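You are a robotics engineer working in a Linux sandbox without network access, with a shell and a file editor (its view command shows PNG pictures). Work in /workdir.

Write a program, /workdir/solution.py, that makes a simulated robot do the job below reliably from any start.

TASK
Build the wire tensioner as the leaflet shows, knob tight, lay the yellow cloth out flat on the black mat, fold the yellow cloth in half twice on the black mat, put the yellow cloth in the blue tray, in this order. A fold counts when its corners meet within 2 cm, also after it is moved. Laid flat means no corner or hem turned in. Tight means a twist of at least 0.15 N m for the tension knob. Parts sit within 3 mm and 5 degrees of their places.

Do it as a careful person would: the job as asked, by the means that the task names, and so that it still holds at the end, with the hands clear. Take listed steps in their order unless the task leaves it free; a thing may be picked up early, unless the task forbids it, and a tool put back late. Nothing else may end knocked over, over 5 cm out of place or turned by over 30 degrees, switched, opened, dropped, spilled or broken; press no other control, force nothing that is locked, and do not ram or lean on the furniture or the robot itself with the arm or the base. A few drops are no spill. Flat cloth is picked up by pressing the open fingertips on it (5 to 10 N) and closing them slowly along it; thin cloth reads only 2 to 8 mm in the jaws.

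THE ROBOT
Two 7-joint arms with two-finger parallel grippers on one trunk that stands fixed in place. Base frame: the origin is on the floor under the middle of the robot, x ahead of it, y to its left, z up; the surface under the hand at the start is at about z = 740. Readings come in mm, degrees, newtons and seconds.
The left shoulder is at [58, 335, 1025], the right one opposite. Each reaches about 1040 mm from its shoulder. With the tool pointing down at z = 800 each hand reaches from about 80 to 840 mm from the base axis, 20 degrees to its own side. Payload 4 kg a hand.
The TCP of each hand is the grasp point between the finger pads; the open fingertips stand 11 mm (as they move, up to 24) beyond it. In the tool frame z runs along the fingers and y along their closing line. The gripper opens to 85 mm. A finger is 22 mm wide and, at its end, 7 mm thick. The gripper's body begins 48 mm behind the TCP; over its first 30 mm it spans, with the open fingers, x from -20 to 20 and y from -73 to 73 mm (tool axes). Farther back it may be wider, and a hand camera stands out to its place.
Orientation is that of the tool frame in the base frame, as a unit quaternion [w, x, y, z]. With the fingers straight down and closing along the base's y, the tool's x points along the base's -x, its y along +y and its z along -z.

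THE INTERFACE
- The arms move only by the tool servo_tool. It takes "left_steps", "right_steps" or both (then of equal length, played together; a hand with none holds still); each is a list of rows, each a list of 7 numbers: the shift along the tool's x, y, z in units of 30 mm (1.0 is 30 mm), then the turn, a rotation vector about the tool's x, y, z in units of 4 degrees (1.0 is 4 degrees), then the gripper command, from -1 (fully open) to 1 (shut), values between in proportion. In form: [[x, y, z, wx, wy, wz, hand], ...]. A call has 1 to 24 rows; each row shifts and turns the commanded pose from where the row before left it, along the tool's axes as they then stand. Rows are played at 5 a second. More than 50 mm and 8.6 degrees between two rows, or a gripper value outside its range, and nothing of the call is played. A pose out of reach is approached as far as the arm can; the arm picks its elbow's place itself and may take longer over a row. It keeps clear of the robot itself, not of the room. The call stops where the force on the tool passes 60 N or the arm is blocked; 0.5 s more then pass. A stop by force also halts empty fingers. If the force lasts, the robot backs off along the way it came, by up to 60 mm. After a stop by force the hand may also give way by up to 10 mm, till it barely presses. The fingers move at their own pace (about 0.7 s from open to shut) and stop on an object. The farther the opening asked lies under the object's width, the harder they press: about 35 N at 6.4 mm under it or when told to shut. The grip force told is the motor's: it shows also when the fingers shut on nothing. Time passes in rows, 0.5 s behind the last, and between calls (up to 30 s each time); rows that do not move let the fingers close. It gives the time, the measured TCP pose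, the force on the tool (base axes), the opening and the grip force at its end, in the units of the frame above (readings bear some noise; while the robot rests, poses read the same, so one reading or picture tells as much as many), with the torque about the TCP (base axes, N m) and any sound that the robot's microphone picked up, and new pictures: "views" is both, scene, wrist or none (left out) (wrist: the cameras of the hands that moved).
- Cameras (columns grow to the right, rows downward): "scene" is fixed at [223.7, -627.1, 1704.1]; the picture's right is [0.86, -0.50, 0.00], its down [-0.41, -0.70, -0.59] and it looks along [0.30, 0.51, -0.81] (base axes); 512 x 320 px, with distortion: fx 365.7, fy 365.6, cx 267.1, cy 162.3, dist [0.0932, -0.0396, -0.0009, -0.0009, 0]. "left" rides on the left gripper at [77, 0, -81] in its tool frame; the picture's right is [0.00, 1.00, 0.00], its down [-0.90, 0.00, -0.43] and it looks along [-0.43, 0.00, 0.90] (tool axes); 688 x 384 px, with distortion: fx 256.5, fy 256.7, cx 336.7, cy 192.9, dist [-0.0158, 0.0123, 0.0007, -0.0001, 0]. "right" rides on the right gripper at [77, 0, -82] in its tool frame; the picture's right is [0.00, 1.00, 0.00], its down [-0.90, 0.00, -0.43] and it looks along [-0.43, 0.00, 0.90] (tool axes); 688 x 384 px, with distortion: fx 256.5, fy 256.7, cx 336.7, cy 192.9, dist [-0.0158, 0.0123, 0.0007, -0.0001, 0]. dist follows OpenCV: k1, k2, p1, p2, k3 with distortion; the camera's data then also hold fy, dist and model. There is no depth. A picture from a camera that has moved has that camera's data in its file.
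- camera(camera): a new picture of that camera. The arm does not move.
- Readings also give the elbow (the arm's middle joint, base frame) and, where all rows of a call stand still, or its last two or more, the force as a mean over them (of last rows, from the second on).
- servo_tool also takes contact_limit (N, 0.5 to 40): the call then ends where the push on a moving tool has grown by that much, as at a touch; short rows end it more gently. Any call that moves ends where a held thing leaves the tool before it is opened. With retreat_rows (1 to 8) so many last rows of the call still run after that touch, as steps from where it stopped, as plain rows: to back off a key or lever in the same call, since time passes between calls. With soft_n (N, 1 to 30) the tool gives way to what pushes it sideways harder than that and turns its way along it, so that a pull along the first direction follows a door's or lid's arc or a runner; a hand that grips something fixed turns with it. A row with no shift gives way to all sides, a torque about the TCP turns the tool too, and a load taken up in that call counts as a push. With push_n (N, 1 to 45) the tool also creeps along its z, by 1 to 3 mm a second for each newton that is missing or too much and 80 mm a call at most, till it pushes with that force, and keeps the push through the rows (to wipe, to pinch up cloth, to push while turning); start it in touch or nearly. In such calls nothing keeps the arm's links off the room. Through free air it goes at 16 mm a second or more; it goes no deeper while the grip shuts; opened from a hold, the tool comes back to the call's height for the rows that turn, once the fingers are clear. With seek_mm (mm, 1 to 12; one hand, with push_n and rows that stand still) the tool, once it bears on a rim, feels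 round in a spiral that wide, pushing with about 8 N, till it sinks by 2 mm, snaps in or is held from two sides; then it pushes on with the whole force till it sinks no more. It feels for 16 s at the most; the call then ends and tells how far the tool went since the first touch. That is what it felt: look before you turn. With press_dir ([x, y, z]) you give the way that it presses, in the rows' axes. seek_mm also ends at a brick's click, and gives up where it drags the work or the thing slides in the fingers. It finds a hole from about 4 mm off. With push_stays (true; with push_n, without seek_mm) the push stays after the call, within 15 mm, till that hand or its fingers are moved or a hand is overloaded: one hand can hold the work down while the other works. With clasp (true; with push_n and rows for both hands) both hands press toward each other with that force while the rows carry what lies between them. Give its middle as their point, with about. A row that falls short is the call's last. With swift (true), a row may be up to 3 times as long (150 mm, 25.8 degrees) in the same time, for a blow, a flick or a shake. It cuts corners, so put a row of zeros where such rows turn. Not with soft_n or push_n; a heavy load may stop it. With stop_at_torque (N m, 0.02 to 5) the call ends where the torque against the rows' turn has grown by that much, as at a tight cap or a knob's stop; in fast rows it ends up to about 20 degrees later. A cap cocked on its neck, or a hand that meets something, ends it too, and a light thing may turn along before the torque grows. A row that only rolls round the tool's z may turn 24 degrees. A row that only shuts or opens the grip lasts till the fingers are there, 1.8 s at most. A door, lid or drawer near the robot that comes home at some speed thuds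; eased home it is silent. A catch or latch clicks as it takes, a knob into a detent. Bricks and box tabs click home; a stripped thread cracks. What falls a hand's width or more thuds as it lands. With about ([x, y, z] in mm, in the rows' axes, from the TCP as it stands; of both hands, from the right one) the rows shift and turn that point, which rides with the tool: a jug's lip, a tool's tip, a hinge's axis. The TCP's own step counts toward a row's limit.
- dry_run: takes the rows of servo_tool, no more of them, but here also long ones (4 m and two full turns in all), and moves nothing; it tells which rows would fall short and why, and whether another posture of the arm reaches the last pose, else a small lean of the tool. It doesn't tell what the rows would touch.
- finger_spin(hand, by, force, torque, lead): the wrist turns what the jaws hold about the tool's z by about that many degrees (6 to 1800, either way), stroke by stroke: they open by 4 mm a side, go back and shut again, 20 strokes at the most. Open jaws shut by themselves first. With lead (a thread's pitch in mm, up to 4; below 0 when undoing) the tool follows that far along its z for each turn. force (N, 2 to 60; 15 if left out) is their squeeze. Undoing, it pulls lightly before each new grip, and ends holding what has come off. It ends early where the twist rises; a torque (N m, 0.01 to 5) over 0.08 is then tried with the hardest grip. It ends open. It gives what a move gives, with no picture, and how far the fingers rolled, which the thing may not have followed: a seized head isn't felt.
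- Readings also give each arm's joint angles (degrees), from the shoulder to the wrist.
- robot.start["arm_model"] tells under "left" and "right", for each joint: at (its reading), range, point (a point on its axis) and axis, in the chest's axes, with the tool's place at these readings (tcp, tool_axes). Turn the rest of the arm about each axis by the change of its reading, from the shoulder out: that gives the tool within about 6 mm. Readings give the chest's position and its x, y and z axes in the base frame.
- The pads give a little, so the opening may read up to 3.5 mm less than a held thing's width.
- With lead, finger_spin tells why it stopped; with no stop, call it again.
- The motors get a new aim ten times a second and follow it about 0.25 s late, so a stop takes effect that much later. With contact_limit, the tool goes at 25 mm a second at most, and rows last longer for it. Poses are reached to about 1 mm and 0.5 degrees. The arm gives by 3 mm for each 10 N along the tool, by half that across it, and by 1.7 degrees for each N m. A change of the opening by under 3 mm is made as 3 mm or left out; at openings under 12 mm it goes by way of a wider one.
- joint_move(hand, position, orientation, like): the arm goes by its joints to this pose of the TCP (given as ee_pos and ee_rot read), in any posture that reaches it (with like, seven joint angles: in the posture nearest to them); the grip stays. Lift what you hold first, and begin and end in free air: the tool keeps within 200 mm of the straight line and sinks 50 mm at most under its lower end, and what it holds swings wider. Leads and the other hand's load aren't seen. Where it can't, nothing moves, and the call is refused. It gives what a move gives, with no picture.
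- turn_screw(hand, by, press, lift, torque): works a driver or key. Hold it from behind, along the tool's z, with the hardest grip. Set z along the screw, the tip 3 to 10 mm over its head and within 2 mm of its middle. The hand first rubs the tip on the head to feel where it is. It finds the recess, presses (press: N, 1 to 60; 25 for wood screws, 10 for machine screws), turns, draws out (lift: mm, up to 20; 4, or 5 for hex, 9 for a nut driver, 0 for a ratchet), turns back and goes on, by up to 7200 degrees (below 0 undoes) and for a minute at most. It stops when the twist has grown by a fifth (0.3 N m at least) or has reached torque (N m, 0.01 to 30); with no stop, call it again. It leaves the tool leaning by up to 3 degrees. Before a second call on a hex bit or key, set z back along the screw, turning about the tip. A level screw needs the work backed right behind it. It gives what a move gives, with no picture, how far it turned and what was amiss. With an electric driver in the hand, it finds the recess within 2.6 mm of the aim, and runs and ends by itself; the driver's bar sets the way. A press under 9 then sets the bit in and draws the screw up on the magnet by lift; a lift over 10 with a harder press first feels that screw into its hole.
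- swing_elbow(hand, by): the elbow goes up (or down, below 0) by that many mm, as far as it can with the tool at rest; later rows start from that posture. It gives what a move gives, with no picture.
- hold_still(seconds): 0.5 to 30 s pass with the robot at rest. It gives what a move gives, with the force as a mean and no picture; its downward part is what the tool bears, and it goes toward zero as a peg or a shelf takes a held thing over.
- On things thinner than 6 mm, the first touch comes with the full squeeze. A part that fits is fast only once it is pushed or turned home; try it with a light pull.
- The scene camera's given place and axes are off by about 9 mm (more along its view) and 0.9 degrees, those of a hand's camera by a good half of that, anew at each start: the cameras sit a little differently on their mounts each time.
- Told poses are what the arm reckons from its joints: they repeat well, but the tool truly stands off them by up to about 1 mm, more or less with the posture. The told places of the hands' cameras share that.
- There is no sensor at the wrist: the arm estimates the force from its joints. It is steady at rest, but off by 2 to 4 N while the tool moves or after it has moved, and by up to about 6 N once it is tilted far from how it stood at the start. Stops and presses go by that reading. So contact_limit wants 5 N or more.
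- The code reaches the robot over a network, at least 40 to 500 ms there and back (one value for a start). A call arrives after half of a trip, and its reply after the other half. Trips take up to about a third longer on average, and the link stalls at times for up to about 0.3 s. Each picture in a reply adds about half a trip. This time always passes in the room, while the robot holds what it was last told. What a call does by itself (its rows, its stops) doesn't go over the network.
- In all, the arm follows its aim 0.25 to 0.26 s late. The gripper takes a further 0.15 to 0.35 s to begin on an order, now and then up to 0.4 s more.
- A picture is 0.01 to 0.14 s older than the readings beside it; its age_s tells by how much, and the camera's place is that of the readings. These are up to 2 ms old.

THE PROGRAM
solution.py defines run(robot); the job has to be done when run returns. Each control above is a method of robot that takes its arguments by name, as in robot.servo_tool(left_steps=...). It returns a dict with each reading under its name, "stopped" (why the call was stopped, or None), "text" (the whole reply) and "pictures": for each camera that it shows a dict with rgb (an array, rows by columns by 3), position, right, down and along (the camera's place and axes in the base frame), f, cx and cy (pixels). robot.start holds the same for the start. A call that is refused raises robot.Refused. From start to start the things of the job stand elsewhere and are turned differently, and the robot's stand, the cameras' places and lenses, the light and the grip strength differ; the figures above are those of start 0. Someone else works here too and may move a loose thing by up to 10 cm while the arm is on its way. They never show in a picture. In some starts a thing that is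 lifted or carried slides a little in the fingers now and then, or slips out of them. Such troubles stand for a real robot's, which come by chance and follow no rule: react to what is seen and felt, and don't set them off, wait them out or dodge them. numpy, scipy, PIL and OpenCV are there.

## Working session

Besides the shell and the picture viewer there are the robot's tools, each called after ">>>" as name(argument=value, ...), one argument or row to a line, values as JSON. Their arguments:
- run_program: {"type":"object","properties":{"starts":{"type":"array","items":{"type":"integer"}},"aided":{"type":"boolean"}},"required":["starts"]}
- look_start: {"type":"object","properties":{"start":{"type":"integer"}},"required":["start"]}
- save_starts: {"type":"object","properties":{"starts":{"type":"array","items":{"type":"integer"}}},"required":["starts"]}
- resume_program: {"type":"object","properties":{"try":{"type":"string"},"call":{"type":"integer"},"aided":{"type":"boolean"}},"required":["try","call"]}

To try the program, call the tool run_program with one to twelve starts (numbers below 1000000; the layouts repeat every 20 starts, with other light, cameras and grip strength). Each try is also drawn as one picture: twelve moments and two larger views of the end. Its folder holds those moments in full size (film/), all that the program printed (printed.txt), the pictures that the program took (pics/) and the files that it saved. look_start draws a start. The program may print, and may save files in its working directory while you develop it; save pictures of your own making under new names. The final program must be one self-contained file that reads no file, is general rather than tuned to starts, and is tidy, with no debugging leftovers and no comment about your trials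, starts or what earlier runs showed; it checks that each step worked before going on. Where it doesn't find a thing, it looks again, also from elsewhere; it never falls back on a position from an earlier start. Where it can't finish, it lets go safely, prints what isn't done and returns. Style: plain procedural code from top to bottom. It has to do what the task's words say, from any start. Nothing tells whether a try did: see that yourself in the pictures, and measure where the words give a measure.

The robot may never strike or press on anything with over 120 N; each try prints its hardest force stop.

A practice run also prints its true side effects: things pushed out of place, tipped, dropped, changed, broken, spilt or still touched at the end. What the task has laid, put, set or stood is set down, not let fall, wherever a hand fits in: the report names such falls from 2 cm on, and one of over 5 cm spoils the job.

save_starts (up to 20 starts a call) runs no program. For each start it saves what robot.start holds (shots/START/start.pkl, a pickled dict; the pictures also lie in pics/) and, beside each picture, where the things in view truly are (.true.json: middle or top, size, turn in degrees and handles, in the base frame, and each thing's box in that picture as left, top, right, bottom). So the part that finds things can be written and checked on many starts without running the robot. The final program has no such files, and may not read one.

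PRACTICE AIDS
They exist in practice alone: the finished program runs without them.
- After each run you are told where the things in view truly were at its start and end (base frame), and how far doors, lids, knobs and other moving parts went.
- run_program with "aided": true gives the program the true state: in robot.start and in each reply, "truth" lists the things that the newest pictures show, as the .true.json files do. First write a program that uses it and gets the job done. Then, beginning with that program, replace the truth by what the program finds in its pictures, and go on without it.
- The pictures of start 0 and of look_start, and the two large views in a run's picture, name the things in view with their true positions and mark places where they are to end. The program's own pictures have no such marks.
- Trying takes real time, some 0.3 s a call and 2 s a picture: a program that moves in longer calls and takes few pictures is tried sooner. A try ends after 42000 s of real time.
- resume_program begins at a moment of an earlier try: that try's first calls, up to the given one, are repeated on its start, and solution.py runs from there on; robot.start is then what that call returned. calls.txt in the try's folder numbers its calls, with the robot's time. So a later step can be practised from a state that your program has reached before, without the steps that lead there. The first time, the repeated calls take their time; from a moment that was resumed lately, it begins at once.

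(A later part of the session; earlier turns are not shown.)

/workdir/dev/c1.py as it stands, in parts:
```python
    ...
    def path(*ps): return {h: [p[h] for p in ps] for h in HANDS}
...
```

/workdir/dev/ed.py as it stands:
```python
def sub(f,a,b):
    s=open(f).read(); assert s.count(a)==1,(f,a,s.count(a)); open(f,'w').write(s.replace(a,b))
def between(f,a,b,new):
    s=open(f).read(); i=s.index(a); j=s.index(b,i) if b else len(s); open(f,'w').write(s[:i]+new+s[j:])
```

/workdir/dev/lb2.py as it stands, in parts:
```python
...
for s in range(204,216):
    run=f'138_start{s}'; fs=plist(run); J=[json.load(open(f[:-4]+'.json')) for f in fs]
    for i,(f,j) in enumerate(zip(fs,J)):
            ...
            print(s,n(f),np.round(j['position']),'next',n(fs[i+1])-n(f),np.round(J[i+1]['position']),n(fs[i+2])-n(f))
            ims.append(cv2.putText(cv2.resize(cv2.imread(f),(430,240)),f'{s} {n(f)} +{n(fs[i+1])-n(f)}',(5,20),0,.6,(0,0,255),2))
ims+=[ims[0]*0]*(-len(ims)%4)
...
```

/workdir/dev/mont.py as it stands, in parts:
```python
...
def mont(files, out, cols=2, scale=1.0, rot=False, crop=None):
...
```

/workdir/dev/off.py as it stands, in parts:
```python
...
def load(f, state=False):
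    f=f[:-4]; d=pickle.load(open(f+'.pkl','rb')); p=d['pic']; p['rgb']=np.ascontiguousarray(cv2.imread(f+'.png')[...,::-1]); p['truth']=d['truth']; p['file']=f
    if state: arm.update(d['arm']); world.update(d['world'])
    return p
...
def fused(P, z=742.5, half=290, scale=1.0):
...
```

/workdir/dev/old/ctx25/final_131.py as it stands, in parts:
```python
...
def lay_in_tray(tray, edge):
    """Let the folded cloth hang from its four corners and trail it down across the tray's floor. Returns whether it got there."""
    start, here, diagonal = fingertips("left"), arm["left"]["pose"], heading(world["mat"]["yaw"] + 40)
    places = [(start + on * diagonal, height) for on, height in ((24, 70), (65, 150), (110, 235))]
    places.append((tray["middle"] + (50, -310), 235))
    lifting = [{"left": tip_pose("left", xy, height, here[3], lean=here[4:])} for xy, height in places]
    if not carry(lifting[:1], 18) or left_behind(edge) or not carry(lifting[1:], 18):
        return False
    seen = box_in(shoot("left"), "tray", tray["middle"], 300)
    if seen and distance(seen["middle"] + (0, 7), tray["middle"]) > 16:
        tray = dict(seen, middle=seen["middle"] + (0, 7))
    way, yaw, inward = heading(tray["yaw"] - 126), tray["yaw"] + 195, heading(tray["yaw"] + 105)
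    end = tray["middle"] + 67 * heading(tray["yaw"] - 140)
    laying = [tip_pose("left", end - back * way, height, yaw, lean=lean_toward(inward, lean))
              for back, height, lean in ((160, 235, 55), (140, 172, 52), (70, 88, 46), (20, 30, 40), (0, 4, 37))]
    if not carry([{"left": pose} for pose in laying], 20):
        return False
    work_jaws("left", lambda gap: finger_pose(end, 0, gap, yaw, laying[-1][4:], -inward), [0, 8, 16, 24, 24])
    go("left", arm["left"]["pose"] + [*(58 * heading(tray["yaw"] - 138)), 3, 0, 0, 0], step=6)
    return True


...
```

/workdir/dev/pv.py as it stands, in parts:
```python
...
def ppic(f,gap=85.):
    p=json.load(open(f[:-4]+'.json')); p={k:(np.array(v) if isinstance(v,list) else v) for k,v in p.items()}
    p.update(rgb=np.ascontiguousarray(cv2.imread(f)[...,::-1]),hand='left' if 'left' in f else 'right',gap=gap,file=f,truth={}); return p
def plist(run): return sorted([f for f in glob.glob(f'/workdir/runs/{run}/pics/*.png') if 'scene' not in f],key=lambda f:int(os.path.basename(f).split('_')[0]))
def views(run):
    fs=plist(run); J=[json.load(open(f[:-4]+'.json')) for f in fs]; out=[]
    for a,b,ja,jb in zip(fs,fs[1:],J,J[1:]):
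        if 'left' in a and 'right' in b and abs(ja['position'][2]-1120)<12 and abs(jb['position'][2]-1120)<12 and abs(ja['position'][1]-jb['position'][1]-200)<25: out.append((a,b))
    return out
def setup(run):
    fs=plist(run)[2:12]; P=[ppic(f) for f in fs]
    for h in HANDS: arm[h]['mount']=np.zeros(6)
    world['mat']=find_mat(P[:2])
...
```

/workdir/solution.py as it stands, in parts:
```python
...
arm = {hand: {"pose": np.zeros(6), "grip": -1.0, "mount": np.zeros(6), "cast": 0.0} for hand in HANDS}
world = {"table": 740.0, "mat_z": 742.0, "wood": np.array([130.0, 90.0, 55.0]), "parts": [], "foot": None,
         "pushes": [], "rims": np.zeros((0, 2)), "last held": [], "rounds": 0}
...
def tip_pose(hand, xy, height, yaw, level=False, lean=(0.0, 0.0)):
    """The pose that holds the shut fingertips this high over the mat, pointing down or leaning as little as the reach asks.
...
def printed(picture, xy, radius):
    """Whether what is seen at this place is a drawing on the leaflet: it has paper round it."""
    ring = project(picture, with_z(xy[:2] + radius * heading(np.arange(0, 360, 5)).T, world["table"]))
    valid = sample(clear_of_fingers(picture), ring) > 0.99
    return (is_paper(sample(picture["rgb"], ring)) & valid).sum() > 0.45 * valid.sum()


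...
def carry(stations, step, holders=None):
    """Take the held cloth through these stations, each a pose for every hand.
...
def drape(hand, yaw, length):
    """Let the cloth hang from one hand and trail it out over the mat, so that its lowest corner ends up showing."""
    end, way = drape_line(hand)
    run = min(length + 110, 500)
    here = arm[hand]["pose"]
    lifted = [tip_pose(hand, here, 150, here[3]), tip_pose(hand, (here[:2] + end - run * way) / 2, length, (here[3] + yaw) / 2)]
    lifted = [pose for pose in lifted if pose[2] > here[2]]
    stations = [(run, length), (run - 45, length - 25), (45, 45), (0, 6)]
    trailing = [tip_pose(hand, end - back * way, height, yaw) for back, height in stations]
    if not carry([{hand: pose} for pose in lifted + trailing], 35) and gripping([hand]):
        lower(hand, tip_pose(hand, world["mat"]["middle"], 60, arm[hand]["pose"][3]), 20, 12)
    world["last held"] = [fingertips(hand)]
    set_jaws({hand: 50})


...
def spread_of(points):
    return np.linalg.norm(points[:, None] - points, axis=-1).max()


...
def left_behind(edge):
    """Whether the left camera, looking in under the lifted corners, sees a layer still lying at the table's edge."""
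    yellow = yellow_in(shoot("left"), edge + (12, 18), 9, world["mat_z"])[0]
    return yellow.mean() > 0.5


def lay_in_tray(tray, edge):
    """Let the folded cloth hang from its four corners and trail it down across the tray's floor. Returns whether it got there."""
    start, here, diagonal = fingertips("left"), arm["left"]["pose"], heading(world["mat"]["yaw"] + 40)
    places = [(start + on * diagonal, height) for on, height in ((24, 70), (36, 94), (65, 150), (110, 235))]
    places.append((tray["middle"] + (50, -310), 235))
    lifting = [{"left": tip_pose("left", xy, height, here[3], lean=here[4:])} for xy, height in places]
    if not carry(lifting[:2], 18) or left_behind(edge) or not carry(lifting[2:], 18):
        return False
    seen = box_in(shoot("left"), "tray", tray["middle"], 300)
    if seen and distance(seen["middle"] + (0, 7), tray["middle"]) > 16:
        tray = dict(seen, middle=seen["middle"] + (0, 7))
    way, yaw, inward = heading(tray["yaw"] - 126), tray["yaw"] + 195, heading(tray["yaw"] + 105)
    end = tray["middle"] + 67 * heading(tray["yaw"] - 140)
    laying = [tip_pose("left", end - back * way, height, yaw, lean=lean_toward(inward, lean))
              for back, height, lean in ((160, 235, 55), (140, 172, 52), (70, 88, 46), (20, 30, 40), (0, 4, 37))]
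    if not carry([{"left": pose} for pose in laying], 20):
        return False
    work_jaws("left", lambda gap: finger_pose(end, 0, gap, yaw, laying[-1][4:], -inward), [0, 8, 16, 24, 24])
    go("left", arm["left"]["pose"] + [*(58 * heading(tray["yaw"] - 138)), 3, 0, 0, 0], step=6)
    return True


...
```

View /workdir/tmp/m.png

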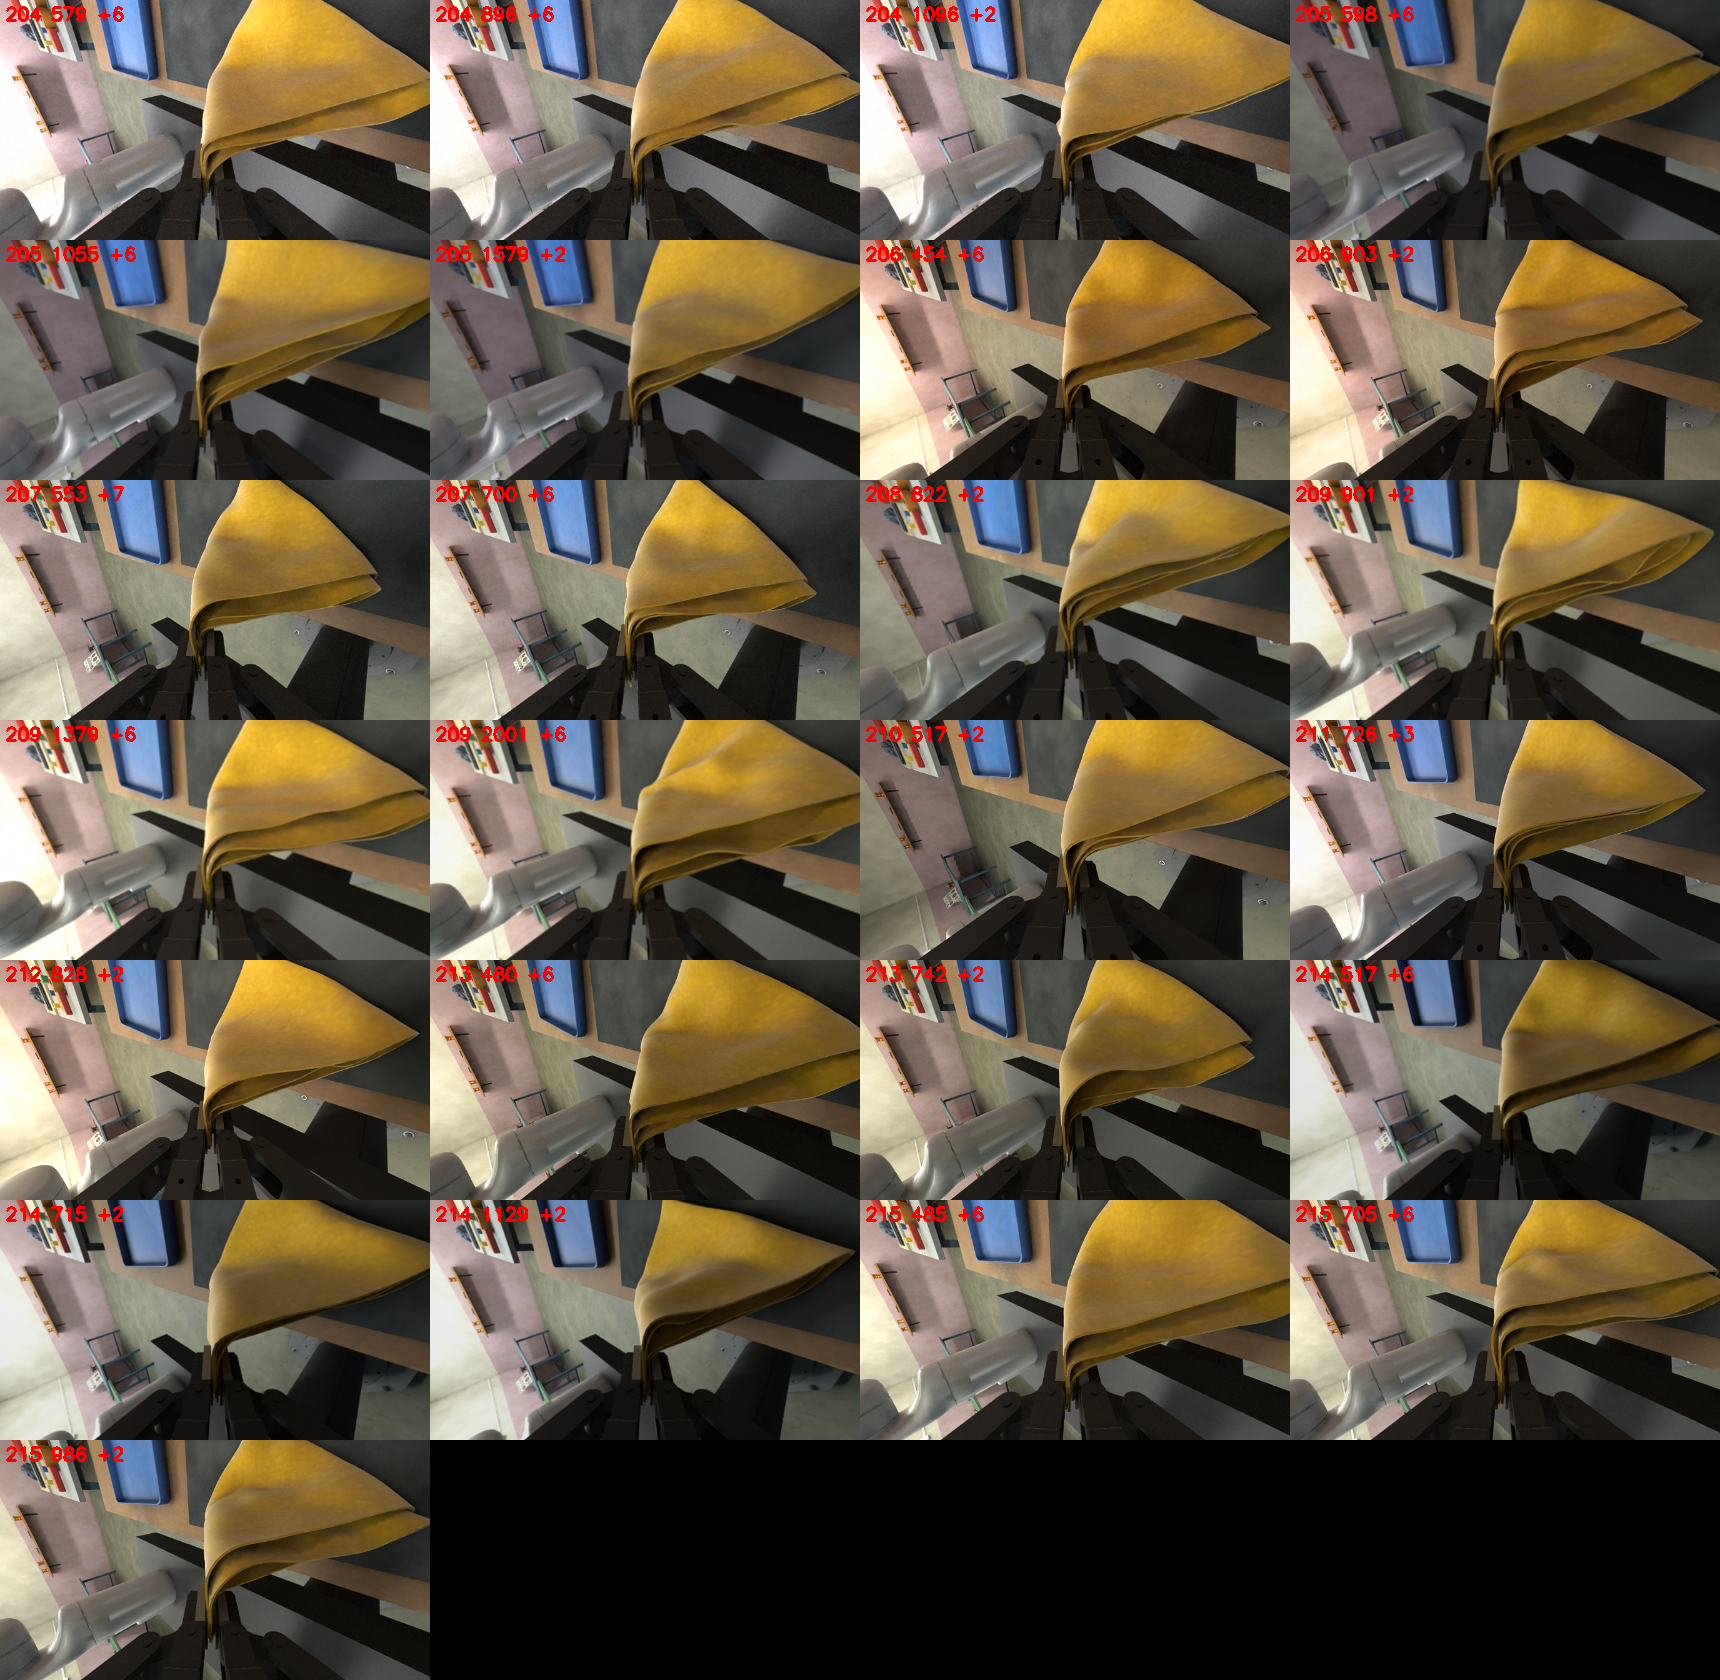

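```bash
cd /workdir/dev; python3 - <<'E'
from ed import *
import glob
f=glob.glob('p7*.py')[0]
sub(f,"((24, 70), (36, 94), (65, 150), (110, 235))","((24, 70), (65, 150), (110, 235))")
sub(f,"if not carry(lifting[:2], 18) or left_behind(edge) or not carry(lifting[2:], 18):","if not carry(lifting[:1], 18) or left_behind(edge) or not carry(lifting[1:], 18):")
f=glob.glob('p6*.py')[0]
sub(f,"""    trailing = [tip_pose(hand, end - back * way, height, yaw) for back, height in stations]
    if not carry([{hand: pose} for pose in lifted""","""    over_mat = (world["mat"]["middle"][0] - 185, -np.inf)
    trailing = [tip_pose(hand, np.maximum(end - back * way, over_mat), height, yaw) for back, height in stations]
    if not carry([{hand: pose} for pose in lifted""")
E
python3 strip.py /workdir/solution.py; diff old/ctx25/final_131.py /workdir/solution.py | grep -c '^[<>]'; diff old/ctx26/final_138.py /workdir/solution.py
cat > lb3.py <<'E'
from pv import *
ims=[]; n=lambda f:int(os.path.basename(f).split('_')[0])
for s,a,b in ((209,904,921),(214,718,745),(209,592,619),(209,1092,1118)):
    fs=[f for f in plist(f'138_start{s}') if a<=n(f)<=b and abs(json.load(open(f[:-4]+'.json'))['position'][2]-893)<8][-3:]
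    for f in fs: ims.append(cv2.putText(cv2.resize(cv2.imread(f)[0:200,200:480],None,fx=1.6,fy=1.6),f'{s} {n(f)}',(5,20),0,.6,(0,0,255),2))
ims+=[ims[0]*0]*(-len(ims)%3)
cv2.imwrite('/workdir/tmp/m.png',np.vstack([np.hstack(ims[i:i+3]) for i in range(0,len(ims),3)]))
E
python3 lb3.py
```

```text
undefined: []
unused: []
long lines: [] lines 2532
38
1630c1630,1631
<     trailing = [tip_pose(hand, end - back * way, height, yaw) for back, height in stations]
---
>     over_mat = (world["mat"]["middle"][0] - 185, -np.inf)
>     trailing = [tip_pose(hand, np.maximum(end - back * way, over_mat), height, yaw) for back, height in stations]
2424c2425
<     places = [(start + on * diagonal, height) for on, height in ((24, 70), (36, 94), (65, 150), (110, 235))]
---
>     places = [(start + on * diagonal, height) for on, height in ((24, 70), (65, 150), (110, 235))]
2427c2428
<     if not carry(lifting[:2], 18) or left_behind(edge) or not carry(lifting[2:], 18):
---
>     if not carry(lifting[:1], 18) or left_behind(edge) or not carry(lifting[1:], 18):
```

View /workdir/tmp/m.png

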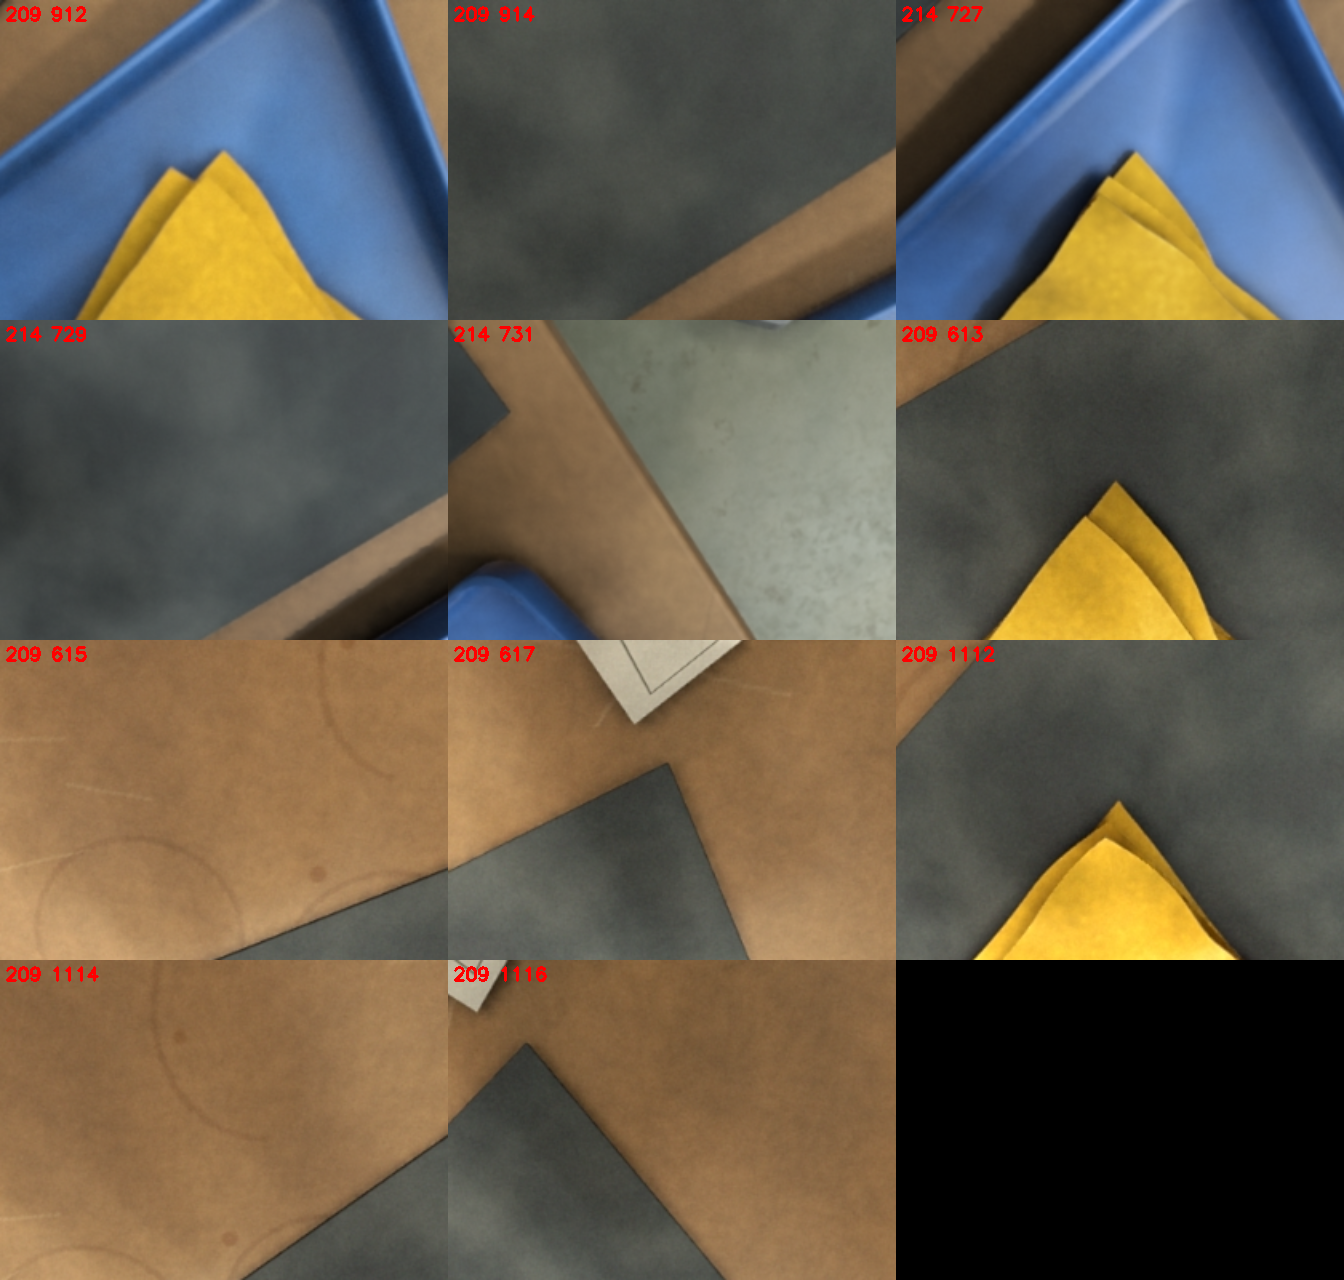

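```bash
cd /workdir/dev; cp p[0-9]*.py old/ctx26/; cp /workdir/solution.py old/ctx26/final_139.py; python3 -c "
import importlib.util,numpy as np
s=importlib.util.spec_from_file_location('s','/workdir/solution.py'); m=importlib.util.module_from_spec(s); s.loader.exec_module(m)
for x in (445,595):
    m.world.update(mat={'middle':np.array([x,50.])},mat_z=742.,table=740.)
    m.arm['left']['pose']=np.array([x,0,770,180,0,0.])
    m.carry=lambda st,*a:print(np.round([p['left'] for p in st])) or True; m.set_jaws=lambda *a:None
    m.drape('left',180,440)
"
```

```text
[[ 445.    0.  916.  180.    0.    0.]
 [ 324.  -60. 1206.  180.    0.    0.]
 [ 260. -121. 1206.  180.    0.    0.]
 [ 260.  -93. 1181.  180.    0.    0.]
 [ 560.  162.  811.  180.    0.    0.]
 [ 595.  190.  772.  180.    0.    0.]]
[[ 5.950e+02  0.000e+00  9.160e+02  1.800e+02  0.000e+00  0.000e+00]
 [ 4.730e+02 -6.900e+01  1.208e+03  1.800e+02 -6.000e+00 -6.000e+00]
 [ 4.070e+02 -1.390e+02  1.208e+03  1.800e+02 -8.000e+00 -6.000e+00]
 [ 4.090e+02 -1.120e+02  1.182e+03  1.800e+02 -2.000e+00 -1.000e+00]
 [ 6.960e+02  1.600e+02  8.110e+02  1.800e+02  0.000e+00  0.000e+00]
 [ 7.300e+02  1.900e+02  7.720e+02  1.800e+02  0.000e+00  0.000e+00]]
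```

>>> run_program(
  starts=[216,217,218,219,220,221,222,223,224,225],
)

```text
start 216: the program ran to its end; ended at 1075 s after 558 calls; force stops 0; side effects: none; picture: runs/139_start216/film.png
truly, at the start (base frame, mm): tensioner foot middle [290.0, -242.0, 793.0], turned -170.0 degrees; pressure disc middle [613.0, -270.0, 744.0], turned 158.0 degrees; felt pad middle [445.0, -384.0, 745.0], turned -32.0 degrees; felt pad middle [276.0, -416.0, 745.0], turned 69.0 degrees; pressure disc middle [490.0, -249.0, 744.0], turned 120.0 degrees; buffer sleeve middle [577.0, -331.0, 751.0], turned 101.0 degrees; thrust collar middle [549.0, -277.0, 744.0], turned -5.0 degrees; tension knob middle [386.0, -297.0, 748.0], turned 92.0 degrees; yellow cloth middle [632.0, 363.0, 760.0], its own corners [[704.0, 399.0, 781.0], [615.0, 470.0, 745.0], [536.0, 339.0, 776.0], [630.0, 269.0, 745.0]], 25% lying open; black mat top [445.0, 0.0, 742.0], turned -90.0 degrees; white tub middle [631.0, 364.0, 760.0], turned -122.0 degrees; blue tray middle [358.0, 389.0, 752.0], turned -95.0 degrees
truly, at the end (base frame, mm): tensioner foot middle [288.0, -313.0, 791.0], turned -163.0 degrees; pressure disc middle [289.0, -313.0, 794.0], turned 124.0 degrees; felt pad middle [288.0, -313.0, 775.0], turned -26.0 degrees; felt pad middle [288.0, -313.0, 785.0], turned 76.0 degrees; pressure disc middle [289.0, -313.0, 766.0], turned 120.0 degrees; buffer sleeve middle [288.0, -313.0, 809.0], turned 107.0 degrees; tension knob middle [288.0, -313.0, 837.0], turned 65.0 degrees; yellow cloth middle [363.0, 398.0, 749.0], its own corners [[294.0, 311.0, 748.0], [307.0, 316.0, 752.0], [296.0, 315.0, 745.0], [295.0, 312.0, 746.0]], 28% lying open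; black mat top [445.0, 0.0, 742.0], turned -90.0 degrees; tray top [357.0, 387.0, 744.0], turned -94.0 degrees; blue tray middle [357.0, 387.0, 752.0], turned -94.0 degrees; white tub middle [631.0, 364.0, 760.0], turned -122.0 degrees

start 217: the program ran to its end; ended at 925 s after 478 calls; force stops 0; side effects: none; picture: runs/139_start217/film.png
truly, at the start (base frame, mm): tensioner foot middle [304.0, -254.0, 793.0], turned -117.0 degrees; pressure disc middle [509.0, -240.0, 744.0], turned 166.0 degrees; felt pad middle [461.0, -403.0, 745.0], turned 151.0 degrees; felt pad middle [374.0, -502.0, 745.0], turned 114.0 degrees; pressure disc middle [359.0, -368.0, 744.0], turned 151.0 degrees; buffer sleeve middle [528.0, -341.0, 751.0], turned -96.0 degrees; thrust collar middle [570.0, -413.0, 744.0], turned -173.0 degrees; tension knob middle [478.0, -315.0, 748.0], turned -139.0 degrees; yellow cloth middle [632.0, 329.0, 760.0], its own corners [[674.0, 398.0, 781.0], [561.0, 411.0, 745.0], [564.0, 257.0, 776.0], [681.0, 249.0, 745.0]], 24% lying open; black mat top [445.0, 0.0, 742.0], turned -90.0 degrees; tray top [356.0, 356.0, 744.0], turned -87.0 degrees; white tub middle [631.0, 330.0, 760.0], turned -90.0 degrees; blue tray middle [356.0, 356.0, 752.0], turned -87.0 degrees; tensioner leaflet middle [795.0, -451.0, 873.0], turned -83.0 degrees
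truly, at the end (base frame, mm): tensioner foot middle [302.0, -255.0, 793.0], turned -112.0 degrees; pressure disc middle [303.0, -255.0, 795.0], turned 173.0 degrees; felt pad middle [302.0, -255.0, 776.0], turned 159.0 degrees; pressure disc middle [303.0, -254.0, 767.0], turned 158.0 degrees; buffer sleeve middle [302.0, -255.0, 810.0], turned -39.0 degrees; tension knob middle [302.0, -256.0, 838.0], turned -168.0 degrees; yellow cloth middle [358.0, 365.0, 752.0], its own corners [[301.0, 272.0, 749.0], [307.0, 277.0, 752.0], [311.0, 279.0, 747.0], [308.0, 276.0, 747.0]], 26% lying open; black mat top [445.0, 0.0, 742.0], turned -90.0 degrees; tray top [356.0, 356.0, 744.0], turned -87.0 degrees; blue tray middle [356.0, 356.0, 752.0], turned -87.0 degrees; white tub middle [630.0, 330.0, 760.0], turned -90.0 degrees

start 218: the program ran to its end; ended at 806 s after 440 calls; force stops 0; side effects: none; picture: runs/139_start218/film.png
truly, at the start (base frame, mm): tensioner foot middle [370.0, -182.0, 791.0], turned 68.0 degrees; pressure disc middle [404.0, -379.0, 744.0], turned 67.0 degrees; felt pad middle [647.0, -147.0, 745.0], turned -157.0 degrees; felt pad middle [656.0, -221.0, 745.0], turned 103.0 degrees; pressure disc middle [505.0, -141.0, 744.0], turned -20.0 degrees; buffer sleeve middle [511.0, -238.0, 751.0], turned -123.0 degrees; thrust collar middle [559.0, -203.0, 744.0], turned 25.0 degrees; tension knob middle [510.0, -309.0, 748.0], turned -134.0 degrees; yellow cloth middle [691.0, 430.0, 760.0], its own corners [[734.0, 499.0, 781.0], [621.0, 513.0, 745.0], [622.0, 360.0, 776.0], [739.0, 350.0, 745.0]], 25% lying open; black mat top [495.0, 100.0, 742.0], turned -90.0 degrees; tray top [417.0, 484.0, 744.0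], turned -91.0 degrees; blue tray middle [417.0, 484.0, 752.0], turned -91.0 degrees; white tub middle [690.0, 431.0, 760.0], turned -91.0 degrees
truly, at the end (base frame, mm): yellow cloth middle [424.0, 487.0, 753.0], its own corners [[366.0, 399.0, 745.0], [374.0, 401.0, 746.0], [361.0, 402.0, 746.0], [371.0, 403.0, 750.0]], 24% lying open; black mat top [495.0, 100.0, 742.0], turned -90.0 degrees; blue tray middle [416.0, 482.0, 752.0], turned -91.0 degrees; white tub middle [689.0, 432.0, 760.0], turned -91.0 degrees

start 219: the program ran to its end; ended at 2509 s after 1143 calls; force stops 0; side effects: none; picture: runs/139_start219/film.png
truly, at the start (base frame, mm): tensioner foot middle [384.0, -288.0, 791.0], turned -42.0 degrees; pressure disc middle [331.0, -391.0, 744.0], turned 88.0 degrees; felt pad middle [546.0, -353.0, 745.0], turned -71.0 degrees; felt pad middle [337.0, -467.0, 745.0], turned -81.0 degrees; pressure disc middle [633.0, -472.0, 744.0], turned 1.0 degrees; buffer sleeve middle [452.0, -411.0, 751.0], turned -80.0 degrees; thrust collar middle [487.0, -337.0, 744.0], turned -123.0 degrees; tension knob middle [501.0, -258.0, 748.0], turned 170.0 degrees; yellow cloth middle [621.0, 359.0, 760.0], its own corners [[642.0, 438.0, 781.0], [530.0, 418.0, 745.0], [576.0, 271.0, 776.0], [690.0, 296.0, 745.0]], 24% lying open; black mat top [445.0, 0.0, 742.0], turned -90.0 degrees; tray top [368.0, 369.0, 744.0], turned -86.0 degrees; blue tray middle [368.0, 369.0, 752.0], turned -86.0 degrees
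truly, at the end (base frame, mm): tensioner foot middle [384.0, -288.0, 791.0], turned -42.0 degrees; pressure disc middle [384.0, -287.0, 766.0], turned 89.0 degrees; pressure disc middle [384.0, -288.0, 794.0], turned 1.0 degrees; tension knob middle [384.0, -288.0, 837.0], turned 133.0 degrees; yellow cloth middle [366.0, 372.0, 752.0], its own corners [[308.0, 278.0, 748.0], [319.0, 284.0, 754.0], [320.0, 284.0, 745.0], [316.0, 280.0, 746.0]], 27% lying open; black mat top [445.0, 0.0, 742.0], turned -90.0 degrees; tray top [366.0, 366.0, 744.0], turned -86.0 degrees; blue tray middle [366.0, 366.0, 752.0], turned -86.0 degrees; white tub middle [619.0, 360.0, 760.0], turned -74.0 degrees

start 220: the program ran to its end; ended at 1500 s after 727 calls; force stops 0; side effects: none; picture: runs/139_start220/film.png
truly, at the start (base frame, mm): tensioner foot middle [398.0, -181.0, 791.0], turned -71.0 degrees; pressure disc middle [688.0, -153.0, 744.0], turned 79.0 degrees; felt pad middle [470.0, -303.0, 745.0], turned 131.0 degrees; felt pad middle [611.0, -285.0, 745.0], turned 156.0 degrees; pressure disc middle [634.0, -407.0, 744.0], turned 159.0 degrees; buffer sleeve middle [743.0, -267.0, 751.0], turned 164.0 degrees; thrust collar middle [453.0, -411.0, 744.0], turned 44.0 degrees; tension knob middle [607.0, -191.0, 748.0], turned -126.0 degrees; yellow cloth middle [811.0, 379.0, 760.0], its own corners [[813.0, 460.0, 781.0], [708.0, 413.0, 745.0], [788.0, 282.0, 776.0], [894.0, 334.0, 745.0]], 25% lying open; black mat top [545.0, 100.0, 742.0], turned -90.0 degrees; tray top [470.0, 471.0, 744.0], turned -89.0 degrees
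truly, at the end (base frame, mm): tensioner foot middle [446.0, -218.0, 791.0], turned -72.0 degrees; pressure disc middle [446.0, -218.0, 766.0], turned 79.0 degrees; yellow cloth middle [476.0, 483.0, 752.0], its own corners [[424.0, 390.0, 746.0], [425.0, 391.0, 748.0], [420.0, 395.0, 749.0], [425.0, 396.0, 756.0]], 26% lying open; black mat top [545.0, 100.0, 742.0], turned -90.0 degrees; blue tray middle [469.0, 470.0, 752.0], turned -89.0 degrees

start 221: the program ran to its end; ended at 911 s after 432 calls; force stops 0; side effects: none; picture: runs/139_start221/film.png
truly, at the start (base frame, mm): tensioner foot middle [402.0, -233.0, 791.0], turned -157.0 degrees; pressure disc middle [393.0, -350.0, 744.0], turned 137.0 degrees; felt pad middle [288.0, -354.0, 745.0], turned 46.0 degrees; felt pad middle [550.0, -394.0, 745.0], turned 79.0 degrees; pressure disc middle [550.0, -464.0, 744.0], turned 156.0 degrees; buffer sleeve middle [527.0, -237.0, 751.0], turned 157.0 degrees; thrust collar middle [288.0, -413.0, 744.0], turned -134.0 degrees; tension knob middle [431.0, -470.0, 748.0], turned 67.0 degrees; yellow cloth middle [593.0, 425.0, 760.0], its own corners [[636.0, 494.0, 781.0], [523.0, 507.0, 745.0], [524.0, 354.0, 776.0], [641.0, 344.0, 745.0]], 24% lying open; black mat top [445.0, 50.0, 742.0], turned -90.0 degrees; tray top [377.0, 417.0, 744.0], turned -89.0 degrees; white tub middle [592.0, 426.0, 760.0], turned -90.0 degrees; blue tray middle [377.0, 417.0, 752.0], turned -89.0 degrees
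truly, at the end (base frame, mm): tensioner foot middle [402.0, -232.0, 791.0], turned -156.0 degrees; pressure disc middle [403.0, -232.0, 794.0], turned 159.0 degrees; tension knob middle [402.0, -232.0, 837.0], turned 26.0 degrees; yellow cloth middle [386.0, 422.0, 751.0], its own corners [[327.0, 339.0, 745.0], [332.0, 341.0, 747.0], [327.0, 337.0, 748.0], [330.0, 339.0, 750.0]], 26% lying open; black mat top [445.0, 50.0, 742.0], turned -90.0 degrees; tray top [377.0, 417.0, 744.0], turned -89.0 degrees; blue tray middle [377.0, 417.0, 752.0], turned -89.0 degrees; white tub middle [590.0, 426.0, 760.0], turned -91.0 degrees

start 222: the program ran to its end; ended at 937 s after 473 calls; force stops 0; side effects: none; picture: runs/139_start222/film.png
truly, at the start (base frame, mm): tensioner foot middle [730.0, -352.0, 791.0], turned -84.0 degrees; pressure disc middle [565.0, -306.0, 744.0], turned -170.0 degrees; felt pad middle [549.0, -450.0, 745.0], turned -151.0 degrees; felt pad middle [720.0, -216.0, 745.0], turned -149.0 degrees; pressure disc middle [447.0, -293.0, 744.0], turned -89.0 degrees; buffer sleeve middle [615.0, -361.0, 751.0], turned -172.0 degrees; thrust collar middle [632.0, -200.0, 744.0], turned -26.0 degrees; tension knob middle [371.0, -294.0, 748.0], turned -21.0 degrees; yellow cloth middle [722.0, 377.0, 760.0], its own corners [[750.0, 453.0, 781.0], [636.0, 443.0, 745.0], [669.0, 293.0, 776.0], [785.0, 308.0, 745.0]], 25% lying open; black mat top [545.0, 50.0, 742.0], turned -90.0 degrees; tray top [473.0, 447.0, 744.0], turned -84.0 degrees; blue tray middle [473.0, 447.0, 752.0], turned -84.0 degrees; white tub middle [720.0, 377.0, 760.0], turned -79.0 degrees
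truly, at the end (base frame, mm): tensioner foot middle [731.0, -352.0, 791.0], turned -83.0 degrees; pressure disc middle [730.0, -352.0, 794.0], turned -173.0 degrees; felt pad middle [730.0, -352.0, 785.0], turned -156.0 degrees; felt pad middle [730.0, -352.0, 775.0], turned -153.0 degrees; pressure disc middle [730.0, -352.0, 766.0], turned -97.0 degrees; buffer sleeve middle [730.0, -352.0, 809.0], turned -175.0 degrees; thrust collar middle [730.0, -352.0, 824.0], turned -27.0 degrees; tension knob middle [731.0, -352.0, 837.0], turned -64.0 degrees; yellow cloth middle [478.0, 457.0, 751.0], its own corners [[423.0, 366.0, 745.0], [423.0, 368.0, 747.0], [424.0, 367.0, 748.0], [425.0, 366.0, 754.0]], 26% lying open; black mat top [545.0, 50.0, 742.0], turned -90.0 degrees; blue tray middle [473.0, 447.0, 752.0], turned -84.0 degrees

start 223: the program ran to its end; ended at 1061 s after 554 calls; force stops 0; side effects: none; picture: runs/139_start223/film.png
truly, at the start (base frame, mm): tensioner foot middle [490.0, -413.0, 791.0], turned -176.0 degrees; pressure disc middle [415.0, -210.0, 744.0], turned -37.0 degrees; felt pad middle [583.0, -259.0, 745.0], turned -68.0 degrees; felt pad middle [514.0, -241.0, 745.0], turned 12.0 degrees; pressure disc middle [647.0, -254.0, 744.0], turned 130.0 degrees; buffer sleeve middle [655.0, -356.0, 751.0], turned -46.0 degrees; thrust collar middle [652.0, -477.0, 744.0], turned 154.0 degrees; tension knob middle [749.0, -205.0, 748.0], turned -91.0 degrees; yellow cloth middle [859.0, 369.0, 760.0], its own corners [[889.0, 444.0, 781.0], [775.0, 437.0, 745.0], [804.0, 286.0, 776.0], [921.0, 298.0, 745.0]], 24% lying open; black mat top [595.0, 50.0, 742.0], turned -90.0 degrees; tray top [522.0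, 398.0, 744.0], turned -91.0 degrees; blue tray middle [522.0, 398.0, 752.0], turned -91.0 degrees
truly, at the end (base frame, mm): tensioner foot middle [492.0, -412.0, 791.0], turned -178.0 degrees; pressure disc middle [492.0, -413.0, 794.0], turned -44.0 degrees; felt pad middle [492.0, -412.0, 775.0], turned -68.0 degrees; felt pad middle [492.0, -412.0, 785.0], turned 16.0 degrees; pressure disc middle [492.0, -412.0, 766.0], turned 136.0 degrees; buffer sleeve middle [492.0, -412.0, 809.0], turned -43.0 degrees; tension knob middle [492.0, -412.0, 837.0], turned -132.0 degrees; yellow cloth middle [522.0, 408.0, 750.0], its own corners [[459.0, 324.0, 745.0], [462.0, 322.0, 746.0], [466.0, 317.0, 748.0], [471.0, 318.0, 751.0]], 27% lying open; black mat top [595.0, 50.0, 742.0], turned -90.0 degrees; tray top [521.0, 396.0, 744.0], turned -91.0 degrees; blue tray middle [521.0, 396.0, 752.0], turned -91.0 degrees

start 224: the program ran to its end; ended at 1343 s after 672 calls; force stops 0; side effects: none; picture: runs/139_start224/film.png
truly, at the start (base frame, mm): tensioner foot middle [449.0, -151.0, 793.0], turned -47.0 degrees; pressure disc middle [615.0, -355.0, 744.0], turned 159.0 degrees; felt pad middle [322.0, -369.0, 745.0], turned 55.0 degrees; felt pad middle [251.0, -208.0, 745.0], turned -72.0 degrees; pressure disc middle [372.0, -280.0, 744.0], turned -3.0 degrees; buffer sleeve middle [503.0, -319.0, 751.0], turned 49.0 degrees; thrust collar middle [314.0, -231.0, 744.0], turned -3.0 degrees; tension knob middle [619.0, -211.0, 748.0], turned 51.0 degrees; yellow cloth middle [699.0, 408.0, 760.0], its own corners [[774.0, 438.0, 781.0], [691.0, 516.0, 745.0], [601.0, 392.0, 776.0], [690.0, 315.0, 745.0]], 25% lying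 open; black mat top [445.0, 100.0, 742.0], turned -90.0 degrees; tray top [351.0, 457.0, 744.0], turned -91.0 degrees; blue tray middle [351.0, 457.0, 752.0], turned -91.0 degrees
truly, at the end (base frame, mm): tensioner foot middle [451.0, -149.0, 793.0], turned -48.0 degrees; pressure disc middle [451.0, -149.0, 795.0], turned 161.0 degrees; felt pad middle [451.0, -148.0, 776.0], turned 66.0 degrees; felt pad middle [451.0, -148.0, 786.0], turned 6.0 degrees; pressure disc middle [451.0, -148.0, 767.0], turned -3.0 degrees; buffer sleeve middle [451.0, -149.0, 810.0], turned 51.0 degrees; tension knob middle [451.0, -150.0, 838.0], turned -94.0 degrees; yellow cloth middle [360.0, 463.0, 749.0], its own corners [[292.0, 382.0, 746.0], [293.0, 380.0, 747.0], [297.0, 379.0, 748.0], [301.0, 378.0, 750.0]], 27% lying open; black mat top [445.0, 100.0, 742.0], turned -90.0 degrees; tray top [349.0, 455.0, 744.0], turned -90.0 degrees; blue tray middle [349.0, 455.0, 752.0], turned -90.0 degrees; white tub middle [699.0, 410.0, 760.0], turned -127.0 degrees

start 225: the program ran to its end; ended at 793 s after 451 calls; force stops 0; side effects: none; picture: runs/139_start225/film.png
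truly, at the start (base frame, mm): tensioner foot middle [416.0, -389.0, 791.0], turned -11.0 degrees; pressure disc middle [308.0, -316.0, 744.0], turned -61.0 degrees; felt pad middle [314.0, -499.0, 745.0], turned 151.0 degrees; felt pad middle [328.0, -237.0, 745.0], turned 141.0 degrees; pressure disc middle [483.0, -291.0, 744.0], turned 178.0 degrees; buffer sleeve middle [630.0, -233.0, 751.0], turned -5.0 degrees; thrust collar middle [573.0, -306.0, 744.0], turned -107.0 degrees; tension knob middle [632.0, -436.0, 748.0], turned 125.0 degrees; yellow cloth middle [627.0, 359.0, 760.0], its own corners [[671.0, 427.0, 781.0], [558.0, 443.0, 745.0], [556.0, 290.0, 776.0], [673.0, 278.0, 745.0]], 24% lying open; black mat top [445.0, 0.0, 742.0], turned -90.0 degrees; tray top [366.0, 401.0, 744.0], turned -83.0 degrees; blue tray middle [366.0, 401.0, 752.0], turned -83.0 degrees; white tub middle [626.0, 360.0, 760.0], turned -91.0 degrees; tensioner leaflet middle [794.0, -417.0, 873.0], turned -87.0 degrees
truly, at the end (base frame, mm): tensioner foot middle [418.0, -388.0, 791.0], turned -11.0 degrees; pressure disc middle [418.0, -388.0, 794.0], turned -62.0 degrees; felt pad middle [418.0, -388.0, 775.0], turned 151.0 degrees; felt pad middle [418.0, -388.0, 785.0], turned 139.0 degrees; pressure disc middle [418.0, -388.0, 766.0], turned -179.0 degrees; buffer sleeve middle [418.0, -388.0, 809.0], turned -48.0 degrees; tension knob middle [418.0, -388.0, 837.0], turned 79.0 degrees; yellow cloth middle [372.0, 405.0, 751.0], its own corners [[324.0, 316.0, 745.0], [329.0, 319.0, 747.0], [322.0, 313.0, 748.0], [328.0, 313.0, 749.0]], 26% lying open; black mat top [445.0, 0.0, 742.0], turned -90.0 degrees; tray top [365.0, 399.0, 744.0], turned -83.0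 degrees; blue tray middle [365.0, 399.0, 752.0], turned -83.0 degrees; white tub middle [626.0, 360.0, 760.0], turned -91.0 degrees
```

```bash
cd /workdir/dev; cat > v139.py <<'E'
from pv import *
C={216:[[294,311,748],[307,316,752],[296,315,745],[295,312,746]],217:[[301,272,749],[307,277,752],[311,279,747],[308,276,747]],218:[[366,399,745],[374,401,746],[361,402,746],[371,403,750]],219:[[308,278,748],[319,284,754],[320,284,745],[316,280,746]],220:[[424,390,746],[425,391,748],[420,395,749],[425,396,756]],221:[[327,339,745],[332,341,747],[327,337,748],[330,339,750]],222:[[423,366,745],[423,368,747],[424,367,748],[425,366,754]],223:[[459,324,745],[462,322,746],[466,317,748],[471,318,751]],224:[[292,382,746],[293,380,747],[297,379,748],[301,378,750]],225:[[324,316,745],[329,319,747],[322,313,748],[328,313,749]]}
ims=[]
for s,c in C.items():
    run=f'139_start{s}'; V=views(run); setup(run); print(s,round(spread_of(np.float64(c)),1),len(V),repr(open(f'/workdir/runs/{run}/printed.txt').read()) if os.path.exists(f'/workdir/runs/{run}/printed.txt') else '')
    if world['mat'] is None: world['mat']={'middle':(ppic(V[0][0])['position'][:2]+ppic(V[0][1])['position'][:2])/2}
    for l,r in V[-5:]:
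        im=cv2.resize(fused([ppic(l),ppic(r)],half=240,scale=1.5)[0][::-1,::-1],(180,180),interpolation=cv2.INTER_AREA)
        ims.append(cv2.putText(im,f'{s} '+os.path.basename(l).split('_')[0],(2,10),0,0.35,(255,255,255),1))
mont(ims,'/workdir/tmp/m.png',10)
E
python3 v139.py; cmp /workdir/solution.py old/ctx26/final_139.py && echo same
```

```text
216 14.5 16 ''
217 12.4 9 ''
218 13.0 7 ''
219 13.9 51 ''
220 11.7 28 ''
221 6.5 7 ''
222 9.2 9 ''
223 14.7 13 ''
224 10.6 20 ''
225 9.3 6 ''
same
```

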